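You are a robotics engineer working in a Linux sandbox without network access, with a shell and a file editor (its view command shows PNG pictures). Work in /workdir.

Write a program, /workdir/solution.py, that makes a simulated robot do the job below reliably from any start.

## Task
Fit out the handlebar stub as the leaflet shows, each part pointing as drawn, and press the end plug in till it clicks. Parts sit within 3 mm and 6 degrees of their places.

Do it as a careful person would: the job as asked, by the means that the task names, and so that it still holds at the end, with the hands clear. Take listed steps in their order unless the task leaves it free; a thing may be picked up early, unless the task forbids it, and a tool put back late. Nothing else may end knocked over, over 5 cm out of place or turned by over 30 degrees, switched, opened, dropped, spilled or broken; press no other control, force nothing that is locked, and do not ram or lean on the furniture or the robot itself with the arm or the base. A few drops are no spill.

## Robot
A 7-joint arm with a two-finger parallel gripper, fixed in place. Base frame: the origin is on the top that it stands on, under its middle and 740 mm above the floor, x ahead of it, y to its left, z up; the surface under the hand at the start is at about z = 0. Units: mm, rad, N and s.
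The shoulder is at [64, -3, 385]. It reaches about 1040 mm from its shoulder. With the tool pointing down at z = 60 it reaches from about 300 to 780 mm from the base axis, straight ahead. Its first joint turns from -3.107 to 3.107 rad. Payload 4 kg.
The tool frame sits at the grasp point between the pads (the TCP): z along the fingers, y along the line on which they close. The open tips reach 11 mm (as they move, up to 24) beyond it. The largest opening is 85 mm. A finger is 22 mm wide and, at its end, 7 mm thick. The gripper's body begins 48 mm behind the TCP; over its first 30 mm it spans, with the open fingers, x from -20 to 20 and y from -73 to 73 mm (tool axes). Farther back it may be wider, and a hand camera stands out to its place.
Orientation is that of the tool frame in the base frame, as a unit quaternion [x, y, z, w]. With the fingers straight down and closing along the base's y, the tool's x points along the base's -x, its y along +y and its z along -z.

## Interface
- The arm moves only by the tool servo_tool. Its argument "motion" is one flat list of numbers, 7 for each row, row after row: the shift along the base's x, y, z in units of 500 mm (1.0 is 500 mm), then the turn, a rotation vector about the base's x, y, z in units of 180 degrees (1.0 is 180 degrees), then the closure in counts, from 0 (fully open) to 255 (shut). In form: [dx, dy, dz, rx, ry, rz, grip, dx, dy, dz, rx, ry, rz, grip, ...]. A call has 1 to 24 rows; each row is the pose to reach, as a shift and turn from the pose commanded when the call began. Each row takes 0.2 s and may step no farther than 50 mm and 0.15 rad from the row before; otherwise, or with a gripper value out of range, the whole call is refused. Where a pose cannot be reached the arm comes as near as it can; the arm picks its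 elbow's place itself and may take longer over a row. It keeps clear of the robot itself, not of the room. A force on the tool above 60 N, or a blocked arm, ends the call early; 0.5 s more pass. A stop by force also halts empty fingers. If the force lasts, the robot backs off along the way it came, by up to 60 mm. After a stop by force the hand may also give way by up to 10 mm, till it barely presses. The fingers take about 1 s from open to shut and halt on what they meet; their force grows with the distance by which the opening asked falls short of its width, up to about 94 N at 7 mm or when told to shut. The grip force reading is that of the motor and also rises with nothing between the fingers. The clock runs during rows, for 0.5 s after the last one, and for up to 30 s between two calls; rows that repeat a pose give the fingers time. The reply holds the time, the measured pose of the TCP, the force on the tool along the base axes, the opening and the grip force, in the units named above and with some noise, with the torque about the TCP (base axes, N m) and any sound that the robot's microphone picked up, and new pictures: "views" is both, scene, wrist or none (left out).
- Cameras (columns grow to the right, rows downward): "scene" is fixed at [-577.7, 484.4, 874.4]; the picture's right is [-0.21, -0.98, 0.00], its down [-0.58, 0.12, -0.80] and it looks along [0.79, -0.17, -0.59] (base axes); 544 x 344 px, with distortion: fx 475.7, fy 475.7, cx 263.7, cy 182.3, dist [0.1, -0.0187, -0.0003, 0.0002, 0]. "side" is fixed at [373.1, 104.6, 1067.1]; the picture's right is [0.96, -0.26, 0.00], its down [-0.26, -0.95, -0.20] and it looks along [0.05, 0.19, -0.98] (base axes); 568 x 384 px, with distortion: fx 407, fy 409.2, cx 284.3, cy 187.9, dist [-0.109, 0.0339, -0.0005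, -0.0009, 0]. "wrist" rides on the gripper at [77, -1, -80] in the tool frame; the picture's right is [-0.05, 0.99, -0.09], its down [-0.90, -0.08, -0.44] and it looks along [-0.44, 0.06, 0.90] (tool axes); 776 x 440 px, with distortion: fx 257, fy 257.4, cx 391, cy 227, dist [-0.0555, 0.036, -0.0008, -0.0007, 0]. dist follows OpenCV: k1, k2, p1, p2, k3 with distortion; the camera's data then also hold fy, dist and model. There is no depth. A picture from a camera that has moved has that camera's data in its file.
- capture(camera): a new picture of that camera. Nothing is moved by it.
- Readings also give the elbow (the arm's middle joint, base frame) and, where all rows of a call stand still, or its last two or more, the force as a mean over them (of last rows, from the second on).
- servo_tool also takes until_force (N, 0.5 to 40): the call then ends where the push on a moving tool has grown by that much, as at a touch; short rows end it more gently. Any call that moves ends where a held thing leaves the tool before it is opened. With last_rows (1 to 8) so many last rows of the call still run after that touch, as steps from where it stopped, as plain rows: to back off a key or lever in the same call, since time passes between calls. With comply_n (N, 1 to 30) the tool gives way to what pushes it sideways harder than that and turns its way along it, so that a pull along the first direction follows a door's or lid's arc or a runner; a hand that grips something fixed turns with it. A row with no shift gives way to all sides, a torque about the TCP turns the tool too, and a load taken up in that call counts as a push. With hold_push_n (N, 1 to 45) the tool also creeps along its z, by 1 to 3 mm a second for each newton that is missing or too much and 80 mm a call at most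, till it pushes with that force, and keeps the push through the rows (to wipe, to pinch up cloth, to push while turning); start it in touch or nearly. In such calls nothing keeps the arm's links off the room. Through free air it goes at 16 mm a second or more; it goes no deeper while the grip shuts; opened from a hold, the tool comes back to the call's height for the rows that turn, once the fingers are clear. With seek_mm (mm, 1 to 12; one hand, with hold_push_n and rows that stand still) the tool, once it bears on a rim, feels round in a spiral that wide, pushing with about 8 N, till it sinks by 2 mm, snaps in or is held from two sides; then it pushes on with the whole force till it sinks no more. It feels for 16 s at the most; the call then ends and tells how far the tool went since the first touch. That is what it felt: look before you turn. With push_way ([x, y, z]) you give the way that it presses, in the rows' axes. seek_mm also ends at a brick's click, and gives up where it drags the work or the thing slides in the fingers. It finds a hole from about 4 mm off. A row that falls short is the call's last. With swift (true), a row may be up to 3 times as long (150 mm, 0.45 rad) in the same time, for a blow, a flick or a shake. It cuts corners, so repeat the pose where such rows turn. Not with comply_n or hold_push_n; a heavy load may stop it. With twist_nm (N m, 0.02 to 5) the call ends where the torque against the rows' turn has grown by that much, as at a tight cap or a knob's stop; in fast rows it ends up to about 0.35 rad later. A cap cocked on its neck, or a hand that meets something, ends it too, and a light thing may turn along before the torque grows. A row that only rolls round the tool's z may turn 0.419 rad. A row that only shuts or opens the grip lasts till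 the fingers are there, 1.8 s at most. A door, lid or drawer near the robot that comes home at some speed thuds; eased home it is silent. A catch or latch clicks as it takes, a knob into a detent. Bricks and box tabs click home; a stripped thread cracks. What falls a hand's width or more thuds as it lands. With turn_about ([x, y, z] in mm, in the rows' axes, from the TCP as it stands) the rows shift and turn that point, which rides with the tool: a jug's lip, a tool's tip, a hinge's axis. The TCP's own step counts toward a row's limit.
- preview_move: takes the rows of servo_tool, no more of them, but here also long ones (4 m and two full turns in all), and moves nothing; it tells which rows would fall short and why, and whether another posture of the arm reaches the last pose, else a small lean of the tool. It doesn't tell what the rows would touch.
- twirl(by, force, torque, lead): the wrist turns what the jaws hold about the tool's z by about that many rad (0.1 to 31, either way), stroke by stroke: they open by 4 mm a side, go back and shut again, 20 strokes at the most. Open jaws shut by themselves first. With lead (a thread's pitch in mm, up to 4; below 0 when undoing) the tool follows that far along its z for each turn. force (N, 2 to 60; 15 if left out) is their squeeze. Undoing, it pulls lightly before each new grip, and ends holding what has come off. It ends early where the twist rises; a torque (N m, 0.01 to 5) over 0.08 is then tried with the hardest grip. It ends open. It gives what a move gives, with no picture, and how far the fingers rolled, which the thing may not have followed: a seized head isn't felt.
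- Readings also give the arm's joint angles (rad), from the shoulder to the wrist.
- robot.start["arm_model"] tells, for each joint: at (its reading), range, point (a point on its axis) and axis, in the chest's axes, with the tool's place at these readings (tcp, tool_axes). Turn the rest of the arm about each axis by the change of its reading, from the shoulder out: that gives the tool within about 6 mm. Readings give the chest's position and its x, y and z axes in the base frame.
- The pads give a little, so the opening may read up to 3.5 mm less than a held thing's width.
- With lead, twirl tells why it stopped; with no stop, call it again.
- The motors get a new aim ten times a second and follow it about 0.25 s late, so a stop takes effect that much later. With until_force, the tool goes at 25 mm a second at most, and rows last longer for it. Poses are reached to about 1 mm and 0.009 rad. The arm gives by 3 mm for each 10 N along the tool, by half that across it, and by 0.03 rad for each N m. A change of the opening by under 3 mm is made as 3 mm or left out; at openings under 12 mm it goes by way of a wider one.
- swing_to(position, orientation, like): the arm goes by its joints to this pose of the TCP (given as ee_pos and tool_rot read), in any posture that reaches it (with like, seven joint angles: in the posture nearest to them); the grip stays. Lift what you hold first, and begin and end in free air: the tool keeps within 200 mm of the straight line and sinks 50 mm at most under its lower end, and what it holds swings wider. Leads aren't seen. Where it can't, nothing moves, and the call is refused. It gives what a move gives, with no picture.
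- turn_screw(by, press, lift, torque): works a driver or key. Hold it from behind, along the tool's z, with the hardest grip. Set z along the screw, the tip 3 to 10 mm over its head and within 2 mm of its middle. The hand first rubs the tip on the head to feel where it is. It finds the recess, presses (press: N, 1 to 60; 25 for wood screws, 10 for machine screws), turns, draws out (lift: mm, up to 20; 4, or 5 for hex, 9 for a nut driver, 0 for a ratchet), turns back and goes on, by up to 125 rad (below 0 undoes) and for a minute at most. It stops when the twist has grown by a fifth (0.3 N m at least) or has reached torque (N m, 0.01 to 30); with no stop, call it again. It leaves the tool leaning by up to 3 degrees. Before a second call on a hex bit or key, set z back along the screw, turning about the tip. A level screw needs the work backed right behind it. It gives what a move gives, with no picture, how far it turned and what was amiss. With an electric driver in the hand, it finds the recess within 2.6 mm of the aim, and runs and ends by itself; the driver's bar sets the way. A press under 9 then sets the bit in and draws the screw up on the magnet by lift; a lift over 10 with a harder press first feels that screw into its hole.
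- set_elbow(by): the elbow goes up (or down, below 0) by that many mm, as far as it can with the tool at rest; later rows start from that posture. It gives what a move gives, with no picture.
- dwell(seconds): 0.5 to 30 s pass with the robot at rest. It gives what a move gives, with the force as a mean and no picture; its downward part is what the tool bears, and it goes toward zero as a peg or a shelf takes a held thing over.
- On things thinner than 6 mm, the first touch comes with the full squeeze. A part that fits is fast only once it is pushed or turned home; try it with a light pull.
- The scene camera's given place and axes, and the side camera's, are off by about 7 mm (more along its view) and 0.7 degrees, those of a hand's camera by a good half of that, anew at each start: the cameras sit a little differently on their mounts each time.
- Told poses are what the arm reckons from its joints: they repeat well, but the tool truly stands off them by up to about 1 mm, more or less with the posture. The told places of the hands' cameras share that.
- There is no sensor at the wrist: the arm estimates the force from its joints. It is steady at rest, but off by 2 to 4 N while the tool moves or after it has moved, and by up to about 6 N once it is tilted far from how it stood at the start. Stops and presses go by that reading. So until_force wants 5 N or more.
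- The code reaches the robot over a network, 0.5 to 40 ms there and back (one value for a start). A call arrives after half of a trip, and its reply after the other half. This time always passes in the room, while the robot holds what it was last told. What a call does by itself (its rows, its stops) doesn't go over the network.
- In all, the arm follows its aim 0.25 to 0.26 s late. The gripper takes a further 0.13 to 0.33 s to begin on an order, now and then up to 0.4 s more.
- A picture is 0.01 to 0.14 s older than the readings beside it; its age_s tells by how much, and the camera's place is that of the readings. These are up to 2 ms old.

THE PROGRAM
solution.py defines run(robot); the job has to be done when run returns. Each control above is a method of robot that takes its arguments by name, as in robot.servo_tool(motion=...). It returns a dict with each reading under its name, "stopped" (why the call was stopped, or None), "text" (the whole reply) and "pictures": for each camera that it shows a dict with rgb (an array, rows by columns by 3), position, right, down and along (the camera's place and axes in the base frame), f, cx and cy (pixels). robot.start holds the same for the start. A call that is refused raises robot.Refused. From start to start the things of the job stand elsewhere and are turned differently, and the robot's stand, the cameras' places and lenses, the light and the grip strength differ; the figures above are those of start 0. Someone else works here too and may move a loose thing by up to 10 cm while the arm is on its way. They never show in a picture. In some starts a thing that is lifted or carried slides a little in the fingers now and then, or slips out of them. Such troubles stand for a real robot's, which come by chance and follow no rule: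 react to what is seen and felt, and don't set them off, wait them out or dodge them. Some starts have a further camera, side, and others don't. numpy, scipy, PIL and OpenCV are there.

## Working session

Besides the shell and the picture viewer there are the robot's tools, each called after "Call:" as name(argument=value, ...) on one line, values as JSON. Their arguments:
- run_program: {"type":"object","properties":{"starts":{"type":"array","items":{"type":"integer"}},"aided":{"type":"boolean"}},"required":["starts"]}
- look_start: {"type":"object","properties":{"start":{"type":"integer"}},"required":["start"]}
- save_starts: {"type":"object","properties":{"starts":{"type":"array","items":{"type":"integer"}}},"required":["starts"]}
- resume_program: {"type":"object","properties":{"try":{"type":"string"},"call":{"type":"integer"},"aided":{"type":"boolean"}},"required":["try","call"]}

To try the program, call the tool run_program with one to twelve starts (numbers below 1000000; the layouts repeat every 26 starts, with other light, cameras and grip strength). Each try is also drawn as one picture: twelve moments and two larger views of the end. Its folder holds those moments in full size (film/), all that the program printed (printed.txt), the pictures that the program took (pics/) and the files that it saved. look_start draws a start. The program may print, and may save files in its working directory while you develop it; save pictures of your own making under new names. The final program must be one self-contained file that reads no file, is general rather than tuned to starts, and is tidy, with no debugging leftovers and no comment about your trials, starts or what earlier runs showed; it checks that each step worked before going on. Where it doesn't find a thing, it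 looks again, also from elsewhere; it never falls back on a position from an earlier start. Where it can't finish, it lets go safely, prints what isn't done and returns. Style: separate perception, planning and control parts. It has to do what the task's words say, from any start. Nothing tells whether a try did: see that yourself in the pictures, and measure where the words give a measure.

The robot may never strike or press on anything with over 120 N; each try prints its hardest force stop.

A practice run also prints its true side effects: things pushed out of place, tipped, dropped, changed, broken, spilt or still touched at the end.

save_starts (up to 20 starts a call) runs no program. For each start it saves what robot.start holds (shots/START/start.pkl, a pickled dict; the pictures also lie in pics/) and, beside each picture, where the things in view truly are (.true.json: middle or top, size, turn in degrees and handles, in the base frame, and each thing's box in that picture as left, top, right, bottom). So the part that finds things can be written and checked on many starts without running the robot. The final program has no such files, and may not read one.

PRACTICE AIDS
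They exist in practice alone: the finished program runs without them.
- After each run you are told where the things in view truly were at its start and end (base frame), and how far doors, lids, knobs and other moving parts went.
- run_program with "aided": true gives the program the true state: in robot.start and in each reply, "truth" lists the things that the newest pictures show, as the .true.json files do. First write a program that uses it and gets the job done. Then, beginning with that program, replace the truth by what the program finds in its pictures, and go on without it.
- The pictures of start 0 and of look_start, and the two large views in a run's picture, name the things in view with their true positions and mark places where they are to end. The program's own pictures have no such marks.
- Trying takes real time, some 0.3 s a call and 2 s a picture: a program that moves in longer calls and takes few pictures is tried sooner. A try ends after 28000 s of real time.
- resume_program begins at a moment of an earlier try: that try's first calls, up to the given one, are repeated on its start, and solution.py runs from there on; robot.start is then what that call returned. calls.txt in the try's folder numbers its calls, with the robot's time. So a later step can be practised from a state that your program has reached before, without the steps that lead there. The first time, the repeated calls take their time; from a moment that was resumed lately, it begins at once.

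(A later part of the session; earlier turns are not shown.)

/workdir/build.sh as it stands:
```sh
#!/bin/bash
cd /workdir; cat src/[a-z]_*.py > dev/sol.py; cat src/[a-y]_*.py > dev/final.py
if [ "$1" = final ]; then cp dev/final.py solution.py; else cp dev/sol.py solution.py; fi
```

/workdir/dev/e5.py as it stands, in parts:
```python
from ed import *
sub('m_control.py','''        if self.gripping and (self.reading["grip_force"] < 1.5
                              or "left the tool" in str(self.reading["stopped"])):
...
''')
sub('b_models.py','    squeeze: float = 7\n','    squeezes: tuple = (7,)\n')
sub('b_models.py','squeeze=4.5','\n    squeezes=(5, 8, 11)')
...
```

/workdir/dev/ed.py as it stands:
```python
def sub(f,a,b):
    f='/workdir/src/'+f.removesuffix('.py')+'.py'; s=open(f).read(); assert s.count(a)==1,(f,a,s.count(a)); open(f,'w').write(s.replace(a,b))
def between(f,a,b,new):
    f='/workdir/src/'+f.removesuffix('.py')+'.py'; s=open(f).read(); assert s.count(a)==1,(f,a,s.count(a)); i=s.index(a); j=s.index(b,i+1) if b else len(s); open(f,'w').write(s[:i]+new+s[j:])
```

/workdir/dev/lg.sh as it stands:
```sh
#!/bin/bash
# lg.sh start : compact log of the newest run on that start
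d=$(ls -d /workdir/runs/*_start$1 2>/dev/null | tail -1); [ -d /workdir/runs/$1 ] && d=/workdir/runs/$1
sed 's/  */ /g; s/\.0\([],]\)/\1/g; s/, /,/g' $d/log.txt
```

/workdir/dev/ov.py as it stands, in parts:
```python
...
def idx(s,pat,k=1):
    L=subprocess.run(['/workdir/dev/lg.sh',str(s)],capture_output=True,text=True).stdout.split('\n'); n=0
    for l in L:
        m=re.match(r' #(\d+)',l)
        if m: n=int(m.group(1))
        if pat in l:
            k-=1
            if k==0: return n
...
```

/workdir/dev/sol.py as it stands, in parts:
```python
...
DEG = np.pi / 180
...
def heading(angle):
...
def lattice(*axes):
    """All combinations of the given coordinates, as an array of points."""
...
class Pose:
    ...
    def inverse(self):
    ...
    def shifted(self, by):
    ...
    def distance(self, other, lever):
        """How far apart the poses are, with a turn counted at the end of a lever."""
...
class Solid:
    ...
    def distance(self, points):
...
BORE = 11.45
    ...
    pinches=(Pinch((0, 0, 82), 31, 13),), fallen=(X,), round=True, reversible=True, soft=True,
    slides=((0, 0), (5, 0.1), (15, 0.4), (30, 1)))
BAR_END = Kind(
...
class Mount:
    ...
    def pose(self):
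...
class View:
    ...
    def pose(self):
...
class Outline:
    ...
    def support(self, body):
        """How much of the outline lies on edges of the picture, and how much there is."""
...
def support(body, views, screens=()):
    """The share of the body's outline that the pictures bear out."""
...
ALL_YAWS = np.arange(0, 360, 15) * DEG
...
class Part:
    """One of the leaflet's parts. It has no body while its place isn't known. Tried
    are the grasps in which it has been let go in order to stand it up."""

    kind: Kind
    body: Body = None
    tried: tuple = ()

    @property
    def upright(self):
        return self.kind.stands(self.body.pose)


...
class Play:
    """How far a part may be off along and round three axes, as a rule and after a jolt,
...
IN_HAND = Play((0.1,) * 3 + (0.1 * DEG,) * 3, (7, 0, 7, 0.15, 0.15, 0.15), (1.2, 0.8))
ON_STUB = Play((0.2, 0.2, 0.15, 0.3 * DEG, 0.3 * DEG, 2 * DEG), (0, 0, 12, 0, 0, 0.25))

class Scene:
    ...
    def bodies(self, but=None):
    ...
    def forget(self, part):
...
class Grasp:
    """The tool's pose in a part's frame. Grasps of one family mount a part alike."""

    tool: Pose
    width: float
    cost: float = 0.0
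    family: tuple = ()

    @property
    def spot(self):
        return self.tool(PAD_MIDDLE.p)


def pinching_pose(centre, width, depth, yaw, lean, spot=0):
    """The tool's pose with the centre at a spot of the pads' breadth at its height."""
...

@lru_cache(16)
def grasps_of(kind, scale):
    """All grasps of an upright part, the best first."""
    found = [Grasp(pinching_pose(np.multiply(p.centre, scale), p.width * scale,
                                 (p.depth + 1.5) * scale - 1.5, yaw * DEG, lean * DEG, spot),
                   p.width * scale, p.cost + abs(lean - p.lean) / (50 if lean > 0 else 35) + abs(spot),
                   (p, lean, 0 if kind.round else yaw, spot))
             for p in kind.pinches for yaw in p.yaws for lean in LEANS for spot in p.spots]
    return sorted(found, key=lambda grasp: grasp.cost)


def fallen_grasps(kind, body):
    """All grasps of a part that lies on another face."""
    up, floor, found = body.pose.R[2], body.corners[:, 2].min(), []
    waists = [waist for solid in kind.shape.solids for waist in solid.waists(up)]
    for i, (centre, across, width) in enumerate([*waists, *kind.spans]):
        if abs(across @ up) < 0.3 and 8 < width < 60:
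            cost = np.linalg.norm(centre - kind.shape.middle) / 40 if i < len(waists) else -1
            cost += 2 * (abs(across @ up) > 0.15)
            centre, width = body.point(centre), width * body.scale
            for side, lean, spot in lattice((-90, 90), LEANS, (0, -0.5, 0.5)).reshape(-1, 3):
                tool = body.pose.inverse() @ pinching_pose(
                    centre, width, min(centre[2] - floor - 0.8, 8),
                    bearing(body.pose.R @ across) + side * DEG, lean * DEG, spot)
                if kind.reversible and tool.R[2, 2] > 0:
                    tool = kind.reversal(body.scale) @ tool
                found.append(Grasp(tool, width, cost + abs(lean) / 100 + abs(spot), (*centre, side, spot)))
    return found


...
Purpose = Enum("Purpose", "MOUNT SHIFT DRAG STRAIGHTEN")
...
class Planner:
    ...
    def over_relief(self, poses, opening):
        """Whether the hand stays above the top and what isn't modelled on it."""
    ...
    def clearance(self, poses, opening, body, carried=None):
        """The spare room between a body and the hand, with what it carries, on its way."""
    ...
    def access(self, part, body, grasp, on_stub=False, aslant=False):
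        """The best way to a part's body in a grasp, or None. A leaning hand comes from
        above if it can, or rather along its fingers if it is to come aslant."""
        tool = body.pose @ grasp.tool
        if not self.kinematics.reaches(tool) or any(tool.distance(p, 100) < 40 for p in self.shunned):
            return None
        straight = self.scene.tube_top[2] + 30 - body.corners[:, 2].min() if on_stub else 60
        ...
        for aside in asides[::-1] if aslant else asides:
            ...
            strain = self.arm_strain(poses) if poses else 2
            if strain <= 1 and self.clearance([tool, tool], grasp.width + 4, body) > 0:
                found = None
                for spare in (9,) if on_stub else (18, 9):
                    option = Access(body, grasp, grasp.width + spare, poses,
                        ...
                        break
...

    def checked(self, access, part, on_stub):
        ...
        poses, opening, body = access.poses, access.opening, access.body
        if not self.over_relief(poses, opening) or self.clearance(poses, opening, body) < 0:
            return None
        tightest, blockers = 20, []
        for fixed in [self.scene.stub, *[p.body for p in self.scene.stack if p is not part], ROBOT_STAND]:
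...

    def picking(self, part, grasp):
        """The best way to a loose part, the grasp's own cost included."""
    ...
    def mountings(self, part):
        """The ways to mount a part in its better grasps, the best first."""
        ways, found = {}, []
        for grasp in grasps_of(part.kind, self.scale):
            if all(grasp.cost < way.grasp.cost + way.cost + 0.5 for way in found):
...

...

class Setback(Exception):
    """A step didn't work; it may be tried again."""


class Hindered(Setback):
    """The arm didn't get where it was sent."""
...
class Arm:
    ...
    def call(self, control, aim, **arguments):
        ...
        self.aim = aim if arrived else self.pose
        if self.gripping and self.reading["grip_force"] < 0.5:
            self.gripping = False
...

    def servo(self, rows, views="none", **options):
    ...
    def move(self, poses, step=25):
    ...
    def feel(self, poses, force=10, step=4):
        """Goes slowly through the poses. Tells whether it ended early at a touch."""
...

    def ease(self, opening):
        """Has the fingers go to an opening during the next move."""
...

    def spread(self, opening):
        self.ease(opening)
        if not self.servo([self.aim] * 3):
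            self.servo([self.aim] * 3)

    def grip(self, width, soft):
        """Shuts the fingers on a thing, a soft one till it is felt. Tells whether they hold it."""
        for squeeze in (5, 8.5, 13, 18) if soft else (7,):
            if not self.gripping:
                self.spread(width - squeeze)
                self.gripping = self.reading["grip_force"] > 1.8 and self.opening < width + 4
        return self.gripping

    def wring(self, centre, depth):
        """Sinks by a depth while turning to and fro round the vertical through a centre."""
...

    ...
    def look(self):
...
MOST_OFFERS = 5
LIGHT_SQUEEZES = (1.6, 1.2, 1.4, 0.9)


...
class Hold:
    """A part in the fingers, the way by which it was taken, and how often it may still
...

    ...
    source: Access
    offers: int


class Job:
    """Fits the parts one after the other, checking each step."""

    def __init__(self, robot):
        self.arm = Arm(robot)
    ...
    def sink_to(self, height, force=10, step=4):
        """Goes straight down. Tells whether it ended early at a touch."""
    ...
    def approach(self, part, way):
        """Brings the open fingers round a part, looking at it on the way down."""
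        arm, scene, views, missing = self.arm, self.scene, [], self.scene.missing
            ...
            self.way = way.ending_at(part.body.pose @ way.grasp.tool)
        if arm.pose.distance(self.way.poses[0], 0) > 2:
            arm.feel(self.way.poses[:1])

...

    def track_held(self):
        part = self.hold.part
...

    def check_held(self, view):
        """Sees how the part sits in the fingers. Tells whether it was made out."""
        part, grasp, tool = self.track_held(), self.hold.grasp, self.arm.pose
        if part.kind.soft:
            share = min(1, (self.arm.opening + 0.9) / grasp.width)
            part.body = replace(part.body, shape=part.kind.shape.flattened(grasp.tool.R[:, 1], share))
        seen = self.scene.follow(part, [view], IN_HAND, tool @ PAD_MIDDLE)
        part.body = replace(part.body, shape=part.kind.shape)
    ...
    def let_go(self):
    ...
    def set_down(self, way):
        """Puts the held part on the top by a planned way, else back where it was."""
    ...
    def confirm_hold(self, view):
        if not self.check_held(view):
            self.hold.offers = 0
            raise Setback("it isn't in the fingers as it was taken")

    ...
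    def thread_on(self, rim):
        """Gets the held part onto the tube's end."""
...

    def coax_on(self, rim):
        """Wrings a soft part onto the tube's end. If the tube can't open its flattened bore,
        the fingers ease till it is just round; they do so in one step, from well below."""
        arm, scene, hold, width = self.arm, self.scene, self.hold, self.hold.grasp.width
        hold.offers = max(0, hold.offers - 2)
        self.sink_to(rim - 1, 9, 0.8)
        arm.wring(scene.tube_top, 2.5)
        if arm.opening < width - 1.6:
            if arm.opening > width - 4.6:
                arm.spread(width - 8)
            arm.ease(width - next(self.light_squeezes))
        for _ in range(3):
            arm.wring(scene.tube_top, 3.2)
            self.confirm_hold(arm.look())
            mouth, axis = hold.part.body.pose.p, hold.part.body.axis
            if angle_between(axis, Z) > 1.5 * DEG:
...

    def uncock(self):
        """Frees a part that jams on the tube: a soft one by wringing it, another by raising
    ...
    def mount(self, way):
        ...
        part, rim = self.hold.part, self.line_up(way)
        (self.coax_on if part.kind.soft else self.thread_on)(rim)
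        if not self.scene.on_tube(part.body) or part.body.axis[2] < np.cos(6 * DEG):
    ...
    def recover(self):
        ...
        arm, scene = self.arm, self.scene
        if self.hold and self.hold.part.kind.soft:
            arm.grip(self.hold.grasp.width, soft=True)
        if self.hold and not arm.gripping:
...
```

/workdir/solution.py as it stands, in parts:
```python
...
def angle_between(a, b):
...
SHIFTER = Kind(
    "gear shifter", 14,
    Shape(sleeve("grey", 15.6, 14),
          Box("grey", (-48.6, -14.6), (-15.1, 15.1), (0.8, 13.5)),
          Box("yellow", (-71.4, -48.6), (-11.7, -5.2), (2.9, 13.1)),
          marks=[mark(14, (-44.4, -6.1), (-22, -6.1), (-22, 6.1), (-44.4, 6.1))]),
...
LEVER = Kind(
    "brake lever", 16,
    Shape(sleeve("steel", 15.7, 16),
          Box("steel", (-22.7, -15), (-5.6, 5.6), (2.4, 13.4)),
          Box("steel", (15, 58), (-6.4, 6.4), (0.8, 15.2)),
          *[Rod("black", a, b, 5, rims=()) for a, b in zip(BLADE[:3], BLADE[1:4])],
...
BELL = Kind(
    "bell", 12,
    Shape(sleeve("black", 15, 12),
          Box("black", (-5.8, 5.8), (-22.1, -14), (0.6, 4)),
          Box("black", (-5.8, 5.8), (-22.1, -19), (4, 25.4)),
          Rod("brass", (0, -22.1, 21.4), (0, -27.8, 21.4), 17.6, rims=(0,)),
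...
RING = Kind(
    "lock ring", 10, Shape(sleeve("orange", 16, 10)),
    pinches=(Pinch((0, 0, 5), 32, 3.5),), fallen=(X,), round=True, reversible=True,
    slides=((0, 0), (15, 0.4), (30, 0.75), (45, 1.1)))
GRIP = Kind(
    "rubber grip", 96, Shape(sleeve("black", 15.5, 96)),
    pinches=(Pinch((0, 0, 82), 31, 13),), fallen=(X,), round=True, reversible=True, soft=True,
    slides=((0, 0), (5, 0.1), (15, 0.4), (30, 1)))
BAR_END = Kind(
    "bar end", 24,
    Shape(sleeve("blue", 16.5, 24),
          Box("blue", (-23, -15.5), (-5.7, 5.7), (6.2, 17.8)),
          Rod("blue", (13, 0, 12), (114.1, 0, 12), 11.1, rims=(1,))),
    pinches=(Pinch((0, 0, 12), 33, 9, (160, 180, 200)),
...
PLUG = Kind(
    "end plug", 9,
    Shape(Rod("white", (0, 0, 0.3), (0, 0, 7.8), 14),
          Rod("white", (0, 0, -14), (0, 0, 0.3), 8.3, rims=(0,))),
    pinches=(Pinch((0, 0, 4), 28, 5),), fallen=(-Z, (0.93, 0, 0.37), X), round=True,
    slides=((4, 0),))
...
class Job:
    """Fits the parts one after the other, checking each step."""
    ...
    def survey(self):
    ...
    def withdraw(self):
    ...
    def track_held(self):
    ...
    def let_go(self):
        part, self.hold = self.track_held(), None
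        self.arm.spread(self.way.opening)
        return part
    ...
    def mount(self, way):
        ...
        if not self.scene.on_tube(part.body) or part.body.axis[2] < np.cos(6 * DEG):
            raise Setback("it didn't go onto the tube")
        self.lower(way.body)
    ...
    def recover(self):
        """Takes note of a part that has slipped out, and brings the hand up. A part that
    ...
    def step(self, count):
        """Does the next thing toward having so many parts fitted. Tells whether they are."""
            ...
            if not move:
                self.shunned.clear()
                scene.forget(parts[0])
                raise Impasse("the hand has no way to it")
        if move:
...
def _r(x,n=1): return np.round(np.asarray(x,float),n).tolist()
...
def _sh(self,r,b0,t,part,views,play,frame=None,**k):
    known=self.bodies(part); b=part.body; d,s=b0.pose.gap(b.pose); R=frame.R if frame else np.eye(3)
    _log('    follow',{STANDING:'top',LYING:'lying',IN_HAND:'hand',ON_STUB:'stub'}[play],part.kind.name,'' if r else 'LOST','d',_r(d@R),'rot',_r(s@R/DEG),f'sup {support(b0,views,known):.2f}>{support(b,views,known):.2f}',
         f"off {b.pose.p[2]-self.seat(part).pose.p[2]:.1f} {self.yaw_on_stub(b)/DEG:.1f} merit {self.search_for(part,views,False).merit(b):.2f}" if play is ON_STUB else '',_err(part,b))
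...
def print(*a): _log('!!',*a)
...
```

```bash
cd /workdir && python - <<'EOF'
import sys; sys.path.insert(0,'/workdir/dev')
from ed import *
sub('b_models',"slides=((0, 0), (5, 0.1), (15, 0.4), (30, 1)))","slides=((0, 0), (5, 0.1), (15, 0.4), (30, 1), (44, 1.1), (48, 1.4)))")
sub('f_scene','''    are the grasps in which it has been let go in order to stand it up."""
''','''    are the grasps in which it has been let go in order to stand it up. Misfits count
    the holds in which it wouldn't go onto the tube."""
''')
sub('f_scene','''    tried: tuple = ()

''','''    tried: tuple = ()
    misfits: int = 0

''')
sub('f_scene','''ON_STUB = Play(''','''BY_WALL = Play((1.5, 0.5, 1.5) + (1.5 * DEG,) * 3, IN_HAND.jolt)
ON_STUB = Play(''')
sub('h_plan','''    family: tuple = ()

''','''    family: tuple = ()
    by_wall: bool = False

''')
sub('h_plan','''def fallen_grasps(kind, body):''','''@lru_cache(16)
def wall_grasps(kind, scale):
    """All grasps of an upright sleeve with the corner of one pad in its bore, the best first."""
    chord, found = 14 * scale, []
    inner, outer = np.sqrt((BORE * scale) ** 2 - chord ** 2 / 4), kind.shape.solids[0].radius * scale
    for lean, side, yaw in lattice((45, 35, 25, -25, -35, -45), (-90, 90), ALL_YAWS).reshape(-1, 3):
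        centre = kind.height * scale * Z + (inner + outer) / 2 * heading(yaw + side * DEG)
        tool = pinching_pose(centre, outer - inner, chord * np.sin(2 * abs(lean) * DEG) / 2, yaw, lean * DEG)
        found.append(Grasp(tool, outer - inner, (45 - abs(lean)) / 40 + (lean < 0), (lean, side), True))
    return sorted(found, key=lambda grasp: grasp.cost)


def fallen_grasps(kind, body):''')
sub('h_plan','''            if strain <= 1 and self.clearance([tool, tool], grasp.width + 4, body) > 0:
                found = None
                for spare in (9,) if on_stub else (18, 9):''','''            if strain <= 1 and (grasp.by_wall or self.clearance([tool, tool], grasp.width + 4, body) > 0):
                found = None
                for spare in (9,) if on_stub or grasp.by_wall else (18, 9):''')
sub('h_plan','''        if not self.over_relief(poses, opening) or self.clearance(poses, opening, body) < 0:
            return None
''','''        if (not self.over_relief(poses, opening)
                or not access.grasp.by_wall and self.clearance(poses, opening, body) < 0):
            return None
''')
sub('h_plan','''        """The ways to mount a part in its better grasps, the best first."""
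        ways, found = {}, []
        for grasp in grasps_of(part.kind, self.scale):''','''        """The ways to mount a part in its better grasps, the best first. A soft one is
        taken by its wall and across by turns, till it goes on."""
        ways, found = {}, []
        grasps = wall_grasps if part.kind.soft and part.misfits % 2 == 0 else grasps_of
        for grasp in grasps(part.kind, self.scale):''')
between('m_control','    def ease(self','    def wring','''    def spread(self, opening):
        self.gripping, self.asked_opening = False, opening
        if not self.servo([self.aim] * 3):
            self.servo([self.aim] * 3)

    def grip(self, width, squeezes):
        """Squeezes a thing by one amount after the other till it is held. Tells whether it is."""
        for squeeze in squeezes:
            if not self.gripping:
                self.spread(width - squeeze)
                self.gripping = self.reading["grip_force"] > 1.1 and SHUT < self.opening < width + 4
        return self.gripping

''')
sub('m_control','''self.reading["grip_force"] < 0.5:''','''(self.reading["grip_force"] < 0.4 or self.opening < SHUT):''')
sub('m_control','''class Setback(Exception):''','''SHUT = 1.5


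class Setback(Exception):''')
sub('p_job','LIGHT_SQUEEZES = (1.6, 1.2, 1.4, 0.9)\n','''
# By how much the fingers fall short of a part's width: as a rule, so that a soft part stays
# round enough for the tube, and where a soft part isn't felt at that.
FIRM_SQUEEZE = 7
LIGHT_SQUEEZES = (3.6, 3.0, 4.2, 2.4)
HARDER_SQUEEZES = (8.5, 13, 18)
''')
sub('p_job','''    offers: int

''','''    offers: int

    @property
    def squashed(self):
        return self.part.kind.soft and not self.grasp.by_wall

''')
between('p_job','''        if arm.pose.distance(self.way.poses[0], 0) > 2:''','    def track_held','''        if arm.pose.distance(self.way.poses[0], 0) > (0.7 if way.grasp.by_wall else 2):
            arm.feel(self.way.poses[:1])
        return view

    def squeezes(self, move):
        if not move.part.kind.soft or move.picking.grasp.by_wall:
            return [FIRM_SQUEEZE]
        return [next(self.light_squeezes) if move.purpose is Purpose.MOUNT else FIRM_SQUEEZE, *HARDER_SQUEEZES]

    def take(self, move):
        arm, part, way = self.arm, move.part, move.picking
        view = self.approach(part, way)
        if not arm.grip(way.grasp.width, self.squeezes(move)):
            arm.spread(way.opening)
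            if part not in self.scene.stack:
                self.scene.forget(part)
            raise Hindered("the fingers didn't get hold of it")
        across = arm.pose.R[:, 1]
        centred = part.body.pose.shifted(across * (across @ (arm.pose.p - self.way.poses[0].p)))
        self.hold = Hold(part, replace(way.grasp, tool=centred.inverse() @ arm.pose), way,
                         MOST_OFFERS * (move.purpose is Purpose.MOUNT))
        if way.grasp.by_wall:
            self.confirm_shape(view)

    def confirm_shape(self, before):
        """Lets go of a part that has lost the outline that it had in the view before."""
        part, view = self.hold.part, self.arm.look()
        standing, others = part.body, self.scene.bodies(part)
        self.check_held(view)
        if support(part.body, [view], others) < 0.75 * support(standing, [before], others):
            self.let_go()
            part.body, part.misfits = standing, part.misfits + 1
            raise Setback("it doesn't stay round when it is taken by its wall")

''')
sub('p_job','''"""Brings the open fingers round a part, looking at it on the way down."""''','''"""Brings the open fingers round a part, looking at it on the way down. Returns the last view."""''')
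sub('p_job','''        if part.kind.soft:
            share''','''        if self.hold.squashed:
            share''')
sub('p_job','[view], IN_HAND, tool','[view], BY_WALL if grasp.by_wall else IN_HAND, tool')
between('p_job','    def coax_on','    def uncock','''    def coax_on(self, rim):
        """Wrings a squashed part on the tube's end till the tube opens its bore. That spreads
        the fingers; till then the part slides up between them."""
        arm, hold = self.arm, self.hold
        hold.offers = 0
        self.sink_to(rim - 1, 9, 0.8)
        for _ in range(4):
            opened = arm.opening > hold.grasp.width - 1.6
            arm.wring(self.scene.tube_top, 2.5)
            if opened:
                hold.offers = MOST_OFFERS // 2
                return self.thread_on(arm.height + 2)
        self.confirm_hold(arm.look())

''')
sub('p_job','''        (self.coax_on if part.kind.soft else self.thread_on)(rim)''','''        flat = self.hold.squashed and self.arm.opening < self.hold.grasp.width - 1.6
        (self.coax_on if flat else self.thread_on)(rim)''')
sub('p_job','''            hold.offers = 0
            self.set_down(''','''            hold.offers = 0
            self.set_down(''')
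sub('p_job','''        if self.hold and self.hold.part.kind.soft:
            arm.grip(self.hold.grasp.width, soft=True)''','''        if self.hold and self.hold.squashed:
            arm.grip(self.hold.grasp.width, HARDER_SQUEEZES)''')
EOF
grep -n "misfits" src/*.py
```

```text
src/f_scene.py:35:    misfits: int = 0
src/h_plan.py:416:        grasps = wall_grasps if part.kind.soft and part.misfits % 2 == 0 else grasps_of
src/p_job.py:185:            part.body, part.misfits = standing, part.misfits + 1
```

```bash
cd /workdir && python - <<'EOF'
import sys; sys.path.insert(0,'/workdir/dev')
from ed import *
sub('f_scene','''Misfits count
    the holds in which it wouldn't go onto the tube."""''','''Misfits count
    the failures that call for another kind of grasp."""''')
sub('p_job','''            raise Setback("it didn't go onto the tube")''','''            part.misfits += not self.hold.offers
            raise Setback("it didn't go onto the tube")''')
sub('p_job','''            part, self.hold = self.track_held(), None
            if part in scene.stack or''','''            self.hold.part.misfits += self.hold.grasp.by_wall
            part, self.hold = self.track_held(), None
            if part in scene.stack or''')
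sub('p_job','''                self.shunned.clear()
''','''                self.shunned.clear()
                parts[0].misfits += 1
''')
sub('z_debug',"IN_HAND:'hand',","IN_HAND:'hand',BY_WALL:'hand',")
EOF
cat > dev/x_cycle.py <<'EOF'

COUNT=6
LEAFLET_ORDER=(GRIP,SHIFTER,LEVER,BELL,RING,RING,BAR_END,PLUG)
object.__setattr__(GRIP,'slides',tuple((a+52,b) for a,b in GRIP.slides))
def _only(self):
    self.survey(); sc=self.scene; arm=self.arm; n=[0]
    def state():
        t=[t for t in arm.reading.get('truth',[]) if 'grip' in t['name']]
        s=f"w{arm.opening}/{arm.reading['grip_force']:.0f}/F{arm.load:.0f}"
        if t: t=t[0]; s+=f"/c{_r(np.array(t['centre'])-sc.tube_top-48*sc.stub.scale*Z)}/t{min(t['tilt'],180-t['tilt'])}".replace(' ','')
        return s
    def lower(body):
        b=self.track_held().body
        hit=self.sink_to(arm.height-(60 if n[0]%2 else 10),12)
        print('TRY ON','wall' if self.hold.grasp.by_wall else 'across',state(),'est tilt',round(angle_between(b.axis,Z)/DEG,1),'HIT'*hit)
        n[0]+=1
        self.hold.offers=0; self.withdraw(); raise Setback('next')
    self.lower=lower
    th=self.thread_on
    def thread(rim):
        print('   over',state()); th(rim)
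    self.thread_on=thread
    for _ in range(26):
        try:
            if n[0]>=COUNT and not self.hold or sc.stack: break
            self.step(1)
        except Impasse as e:
            print(e); n[0]+=2
        except Setback as e:
            print(e)
    self.recover()
Job.run=_only
EOF
./build.sh; cat dev/x_cycle.py >> solution.py
```

```text
(no output)
```

Call:
run_program(starts=[24,18,19,10], aided=true)

```text
start 24: the program ran to its end; ended at 528 s after 251 calls; force stops 0; side effects: none; picture: runs/048_start24/film.png
truly, at the start (base frame, mm): gear shifter middle [640.0, 256.0, 3.0], turned 123.0 degrees; brake lever middle [354.0, 311.0, 52.0], turned 141.0 degrees; brass bell middle [762.0, 280.0, 17.0], turned -48.0 degrees; lock ring middle [568.0, 283.0, 1.0], turned 11.0 degrees; rubber grip middle [636.0, 192.0, 47.0], turned 0.0 degrees; lock ring middle [741.0, 183.0, 1.0], turned -127.0 degrees; blue bar end middle [446.0, 329.0, 9.0], turned -107.0 degrees; end plug middle [415.0, 225.0, 8.0], turned -45.0 degrees; brass thumb nut middle [219.0, 216.0, 100.0], turned -4.0 degrees; clamping flange middle [219.0, 216.0, 88.0], turned -4.0 degrees; felt wheel middle [219.0, 216.0, 75.0], turned -4.0 degrees
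truly, at the end (base frame, mm): gear shifter middle [640.0, 256.0, 3.0], turned 123.0 degrees; brake lever middle [354.0, 311.0, 52.0], turned 141.0 degrees; brass bell middle [762.0, 280.0, 17.0], turned -48.0 degrees; lock ring middle [568.0, 283.0, 1.0], turned 11.0 degrees; rubber grip middle [569.0, -2.0, 47.0], turned 165.0 degrees; lock ring middle [741.0, 183.0, 1.0], turned -127.0 degrees; blue bar end middle [446.0, 329.0, 9.0], turned -107.0 degrees; end plug middle [415.0, 225.0, 8.0], turned -45.0 degrees

start 18: the program ran to its end; ended at 300 s after 130 calls; force stops 0; side effects: none; picture: runs/048_start18/film.png
truly, at the start (base frame, mm): gear shifter middle [429.0, 142.0, -3.0], turned 25.0 degrees; brake lever middle [662.0, 149.0, 42.0], turned 164.0 degrees; brass bell middle [537.0, 269.0, 10.0], turned 21.0 degrees; lock ring middle [704.0, 386.0, -4.0], turned 11.0 degrees; rubber grip middle [342.0, 249.0, 37.0], turned 107.0 degrees; lock ring middle [338.0, 328.0, -4.0], turned -78.0 degrees; blue bar end middle [800.0, 218.0, 2.0], turned -53.0 degrees; end plug middle [296.0, 67.0, 2.0], turned 56.0 degrees; brass thumb nut middle [169.0, 229.0, 103.0], turned 2.0 degrees; clamping flange middle [169.0, 229.0, 89.0], turned 2.0 degrees; felt wheel middle [169.0, 229.0, 76.0], turned 2.0 degrees
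truly, at the end (base frame, mm): gear shifter middle [429.0, 142.0, -3.0], turned 25.0 degrees; brake lever middle [662.0, 149.0, 42.0], turned 164.0 degrees; brass bell middle [537.0, 269.0, 10.0], turned 21.0 degrees; lock ring middle [704.0, 386.0, -4.0], turned 11.0 degrees; rubber grip middle [459.0, 248.0, 58.0], turned 91.0 degrees; lock ring middle [338.0, 328.0, -4.0], turned -78.0 degrees; blue bar end middle [800.0, 218.0, 2.0], turned -53.0 degrees; end plug middle [296.0, 67.0, 2.0], turned 56.0 degrees; brass thumb nut middle [169.0, 229.0, 103.0], turned 2.0 degrees; clamping flange middle [169.0, 229.0, 89.0], turned 2.0 degrees; felt wheel middle [169.0, 229.0, 76.0], turned 2.0 degrees; worn wheel middle [169.0, 229.0, 57.0], turned 2.0 degrees

start 19: the program ran to its end; ended at 223 s after 103 calls; force stops 0; side effects: none; picture: runs/048_start19/film.png
truly, at the start (base frame, mm): gear shifter middle [438.0, 400.0, 2.0], turned 114.0 degrees; brake lever middle [481.0, 175.0, 50.0], turned 28.0 degrees; brass bell middle [684.0, 324.0, 16.0], turned 137.0 degrees; lock ring middle [555.0, 349.0, 0.0], turned 23.0 degrees; rubber grip middle [593.0, 193.0, 45.0], turned 165.0 degrees; lock ring middle [521.0, 108.0, 0.0], turned -130.0 degrees; blue bar end middle [327.0, 268.0, 7.0], turned -134.0 degrees; end plug middle [660.0, 201.0, 7.0], turned -128.0 degrees; brass thumb nut middle [196.0, 236.0, 106.0], turned 3.0 degrees; clamping flange middle [196.0, 236.0, 93.0], turned 3.0 degrees; felt wheel middle [196.0, 236.0, 79.0], turned 3.0 degrees; worn wheel middle [196.0, 236.0, 61.0], turned 3.0 degrees; handlebar leaflet middle [564.0, 570.0, 121.0], turned 2.0 degrees; arbor shaft middle [196.0, 236.0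, 58.0], turned 3.0 degrees
truly, at the end (base frame, mm): gear shifter middle [438.0, 400.0, 2.0], turned 114.0 degrees; brake lever middle [481.0, 175.0, 50.0], turned 28.0 degrees; brass bell middle [684.0, 324.0, 16.0], turned 137.0 degrees; lock ring middle [555.0, 349.0, 0.0], turned 23.0 degrees; rubber grip middle [485.0, 262.0, 69.0], turned -170.0 degrees; lock ring middle [521.0, 108.0, 0.0], turned -130.0 degrees; blue bar end middle [327.0, 268.0, 7.0], turned -134.0 degrees; end plug middle [660.0, 201.0, 7.0], turned -128.0 degrees; brass thumb nut middle [196.0, 236.0, 106.0], turned 3.0 degrees; clamping flange middle [196.0, 236.0, 93.0], turned 3.0 degrees; felt wheel middle [196.0, 236.0, 79.0], turned 3.0 degrees; worn wheel middle [196.0, 236.0, 61.0], turned 3.0 degrees

start 10: the program ran to its end; ended at 1143 s after 484 calls; force stops 0; side effects: none; picture: runs/048_start10/film.png
truly, at the start (base frame, mm): gear shifter middle [393.0, 158.0, 3.0], turned 2.0 degrees; brake lever middle [206.0, 405.0, 48.0], turned 97.0 degrees; brass bell middle [670.0, 459.0, 15.0], turned -60.0 degrees; lock ring middle [376.0, 457.0, 1.0], turned -9.0 degrees; rubber grip middle [318.0, 259.0, 44.0], turned -92.0 degrees; lock ring middle [491.0, 414.0, 1.0], turned -39.0 degrees; blue bar end middle [704.0, 301.0, 7.0], turned -62.0 degrees; end plug middle [331.0, 184.0, 7.0], turned 73.0 degrees
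truly, at the end (base frame, mm): gear shifter middle [393.0, 158.0, 3.0], turned 2.0 degrees; brake lever middle [206.0, 405.0, 48.0], turned 97.0 degrees; brass bell middle [670.0, 459.0, 15.0], turned -60.0 degrees; lock ring middle [376.0, 457.0, 1.0], turned -9.0 degrees; rubber grip middle [567.0, 86.0, 44.0], turned -165.0 degrees; lock ring middle [491.0, 414.0, 1.0], turned -39.0 degrees; blue bar end middle [704.0, 301.0, 7.0], turned -62.0 degrees; end plug middle [331.0, 184.0, 7.0], turned 73.0 degrees
```

```bash
cd /workdir && for s in 24 18 19 10; do dev/lg.sh $s | grep -E '!!|thud| 9 4 ' | grep -v next | cut -c1-125 | head -36; echo; done
```

```text
!! it slid in the fingers
!! over w3.9/90/F1/c[-0.1,0.1,2.6]/t2
!! TRY ON wall w3.9/90/F5/c[-0.1,0.1,-16.4]/t2 est tilt 0.2 
!! it slid in the fingers
!! over w3.9/90/F0/c[-1.1,0.1,2.6]/t2
!! TRY ON wall w3.9/90/F-1/c[-1.1,0.1,-19.4]/t2 est tilt 0.1 HIT
!! it slid in the fingers
!! over w3.9/90/F0/c[-1.1,0.1,2.6]/t2
!! TRY ON wall w3.9/90/F4/c[-1.1,0.1,-16.4]/t2 est tilt 0.2 
!! it slid in the fingers
!! over w3.9/90/F-1/c[-1.1,0.1,2.6]/t2
!! TRY ON wall w3.9/90/F2/c[-0.1,-0.9,-68.4]/t0 est tilt 0.1 
!! over w3.9/90/F0/c[-1.1,1.1,3.6]/t1
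!! TRY ON wall w3.9/89/F6/c[-0.1,0.1,-16.4]/t2 est tilt 0.3 
!! it slid in the fingers
!! over w3.9/90/F-1/c[-2.1,-0.9,2.6]/t2
!! TRY ON wall w3.9/90/F-0/c[-1.1,0.1,-13.4]/t2 est tilt 0.6 HIT

!! it slid in the fingers
!! over w3.6/32/F2/c[-0.1,1.7,1.7]/t3
 #54 130s servo 3r [0,0,0] 9 4 -> [467.5,263.9,284.4] F [-0,-1,4] w 3.6 32.8 stopped in row 3: it sank and bears again,or is 
!! TRY ON wall w3.6/33/F2/c[0.9,1.7,-17.3]/t2 est tilt 0.7 HIT
!! it slid in the fingers
!! over w3.6/32/F1/c[-1.1,-0.3,3.7]/t2
!! TRY ON wall w3.6/32/F-1/c[-0.1,-0.3,-22.3]/t1 est tilt 0.7 HIT
!! it slipped out of the fingers

!! over w4.0/80/F-4/c[-0.1,1.2,3.6]/t1
!! TRY ON wall w4.0/80/F-1/c[-0.1,1.2,-17.4]/t2 est tilt 0.6 
!! it slid in the fingers
!! over w5.2/82/F-2/c[-0.1,1.2,4.6]/t2
!! TRY ON wall w5.2/81/F-2/c[-0.1,1.2,-17.4]/t2 est tilt 0.5 HIT
!! it slipped out of the fingers

!! over w4.8/63/F-3/c[-1.1,0.5,3.3]/t0
!! TRY ON wall w4.8/62/F-3/c[-0.1,-0.5,-17.7]/t1 est tilt 0.1 
!! over w5.2/63/F-3/c[-1.1,-0.5,3.3]/t1
!! TRY ON wall w4.0/62/F-2/c[-0.1,-0.5,-69.7]/t0 est tilt 0.2 
 #87 202s servo 9r [0.8,0.1,-177.3] -> [580.2,96.7,316.9] F [-2,1,-3] w 0.0 52.9 thud,thud stopped in row 5: the held thing l
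!! it slipped out of the fingers
 #144 338s swing -> [426.7,285.6,363.8] F [-1,-1,-2] w 27.5 0.0 thud,thud the held thing left the tool; the commanded pose is
!! it slipped out of the fingers
!! it didn't go onto the tube
!! over w4.8/62/F-2/c[-1.1,1.5,3.3]/t1
!! TRY ON wall w4.8/63/F-1/c[-0.1,0.5,-17.7]/t2 est tilt 1.2 
 #270 661s swing -> [514.9,171.8,383.5] F [-2,0,-0] w 0.0 49.6 thud the held thing left the tool; the commanded pose is now t
!! it slipped out of the fingers
 #303 741s swing -> [566.1,96.9,333] F [-1,2,-3] w 24.0 0.0 thud,thud,thud the held thing left the tool; the commanded pose i
!! it slipped out of the fingers
!! it didn't go onto the tube
!! over w4.8/63/F-3/c[-1.1,1.5,4.3]/t1
!! TRY ON wall w4.5/62/F-1/c[-0.1,0.5,-23.7]/t1 est tilt 0.9 HIT
!! over w4.8/62/F-2/c[-1.1,1.5,3.3]/t1
!! TRY ON wall w4.8/62/F-4/c[-0.1,0.5,-17.7]/t2 est tilt 0.4 
!! over w4.8/62/F-2/c[-1.1,1.5,4.3]/t1
!! TRY ON wall w4.5/62/F-3/c[-0.1,0.5,-21.7]/t1 est tilt 0.4 HIT
```

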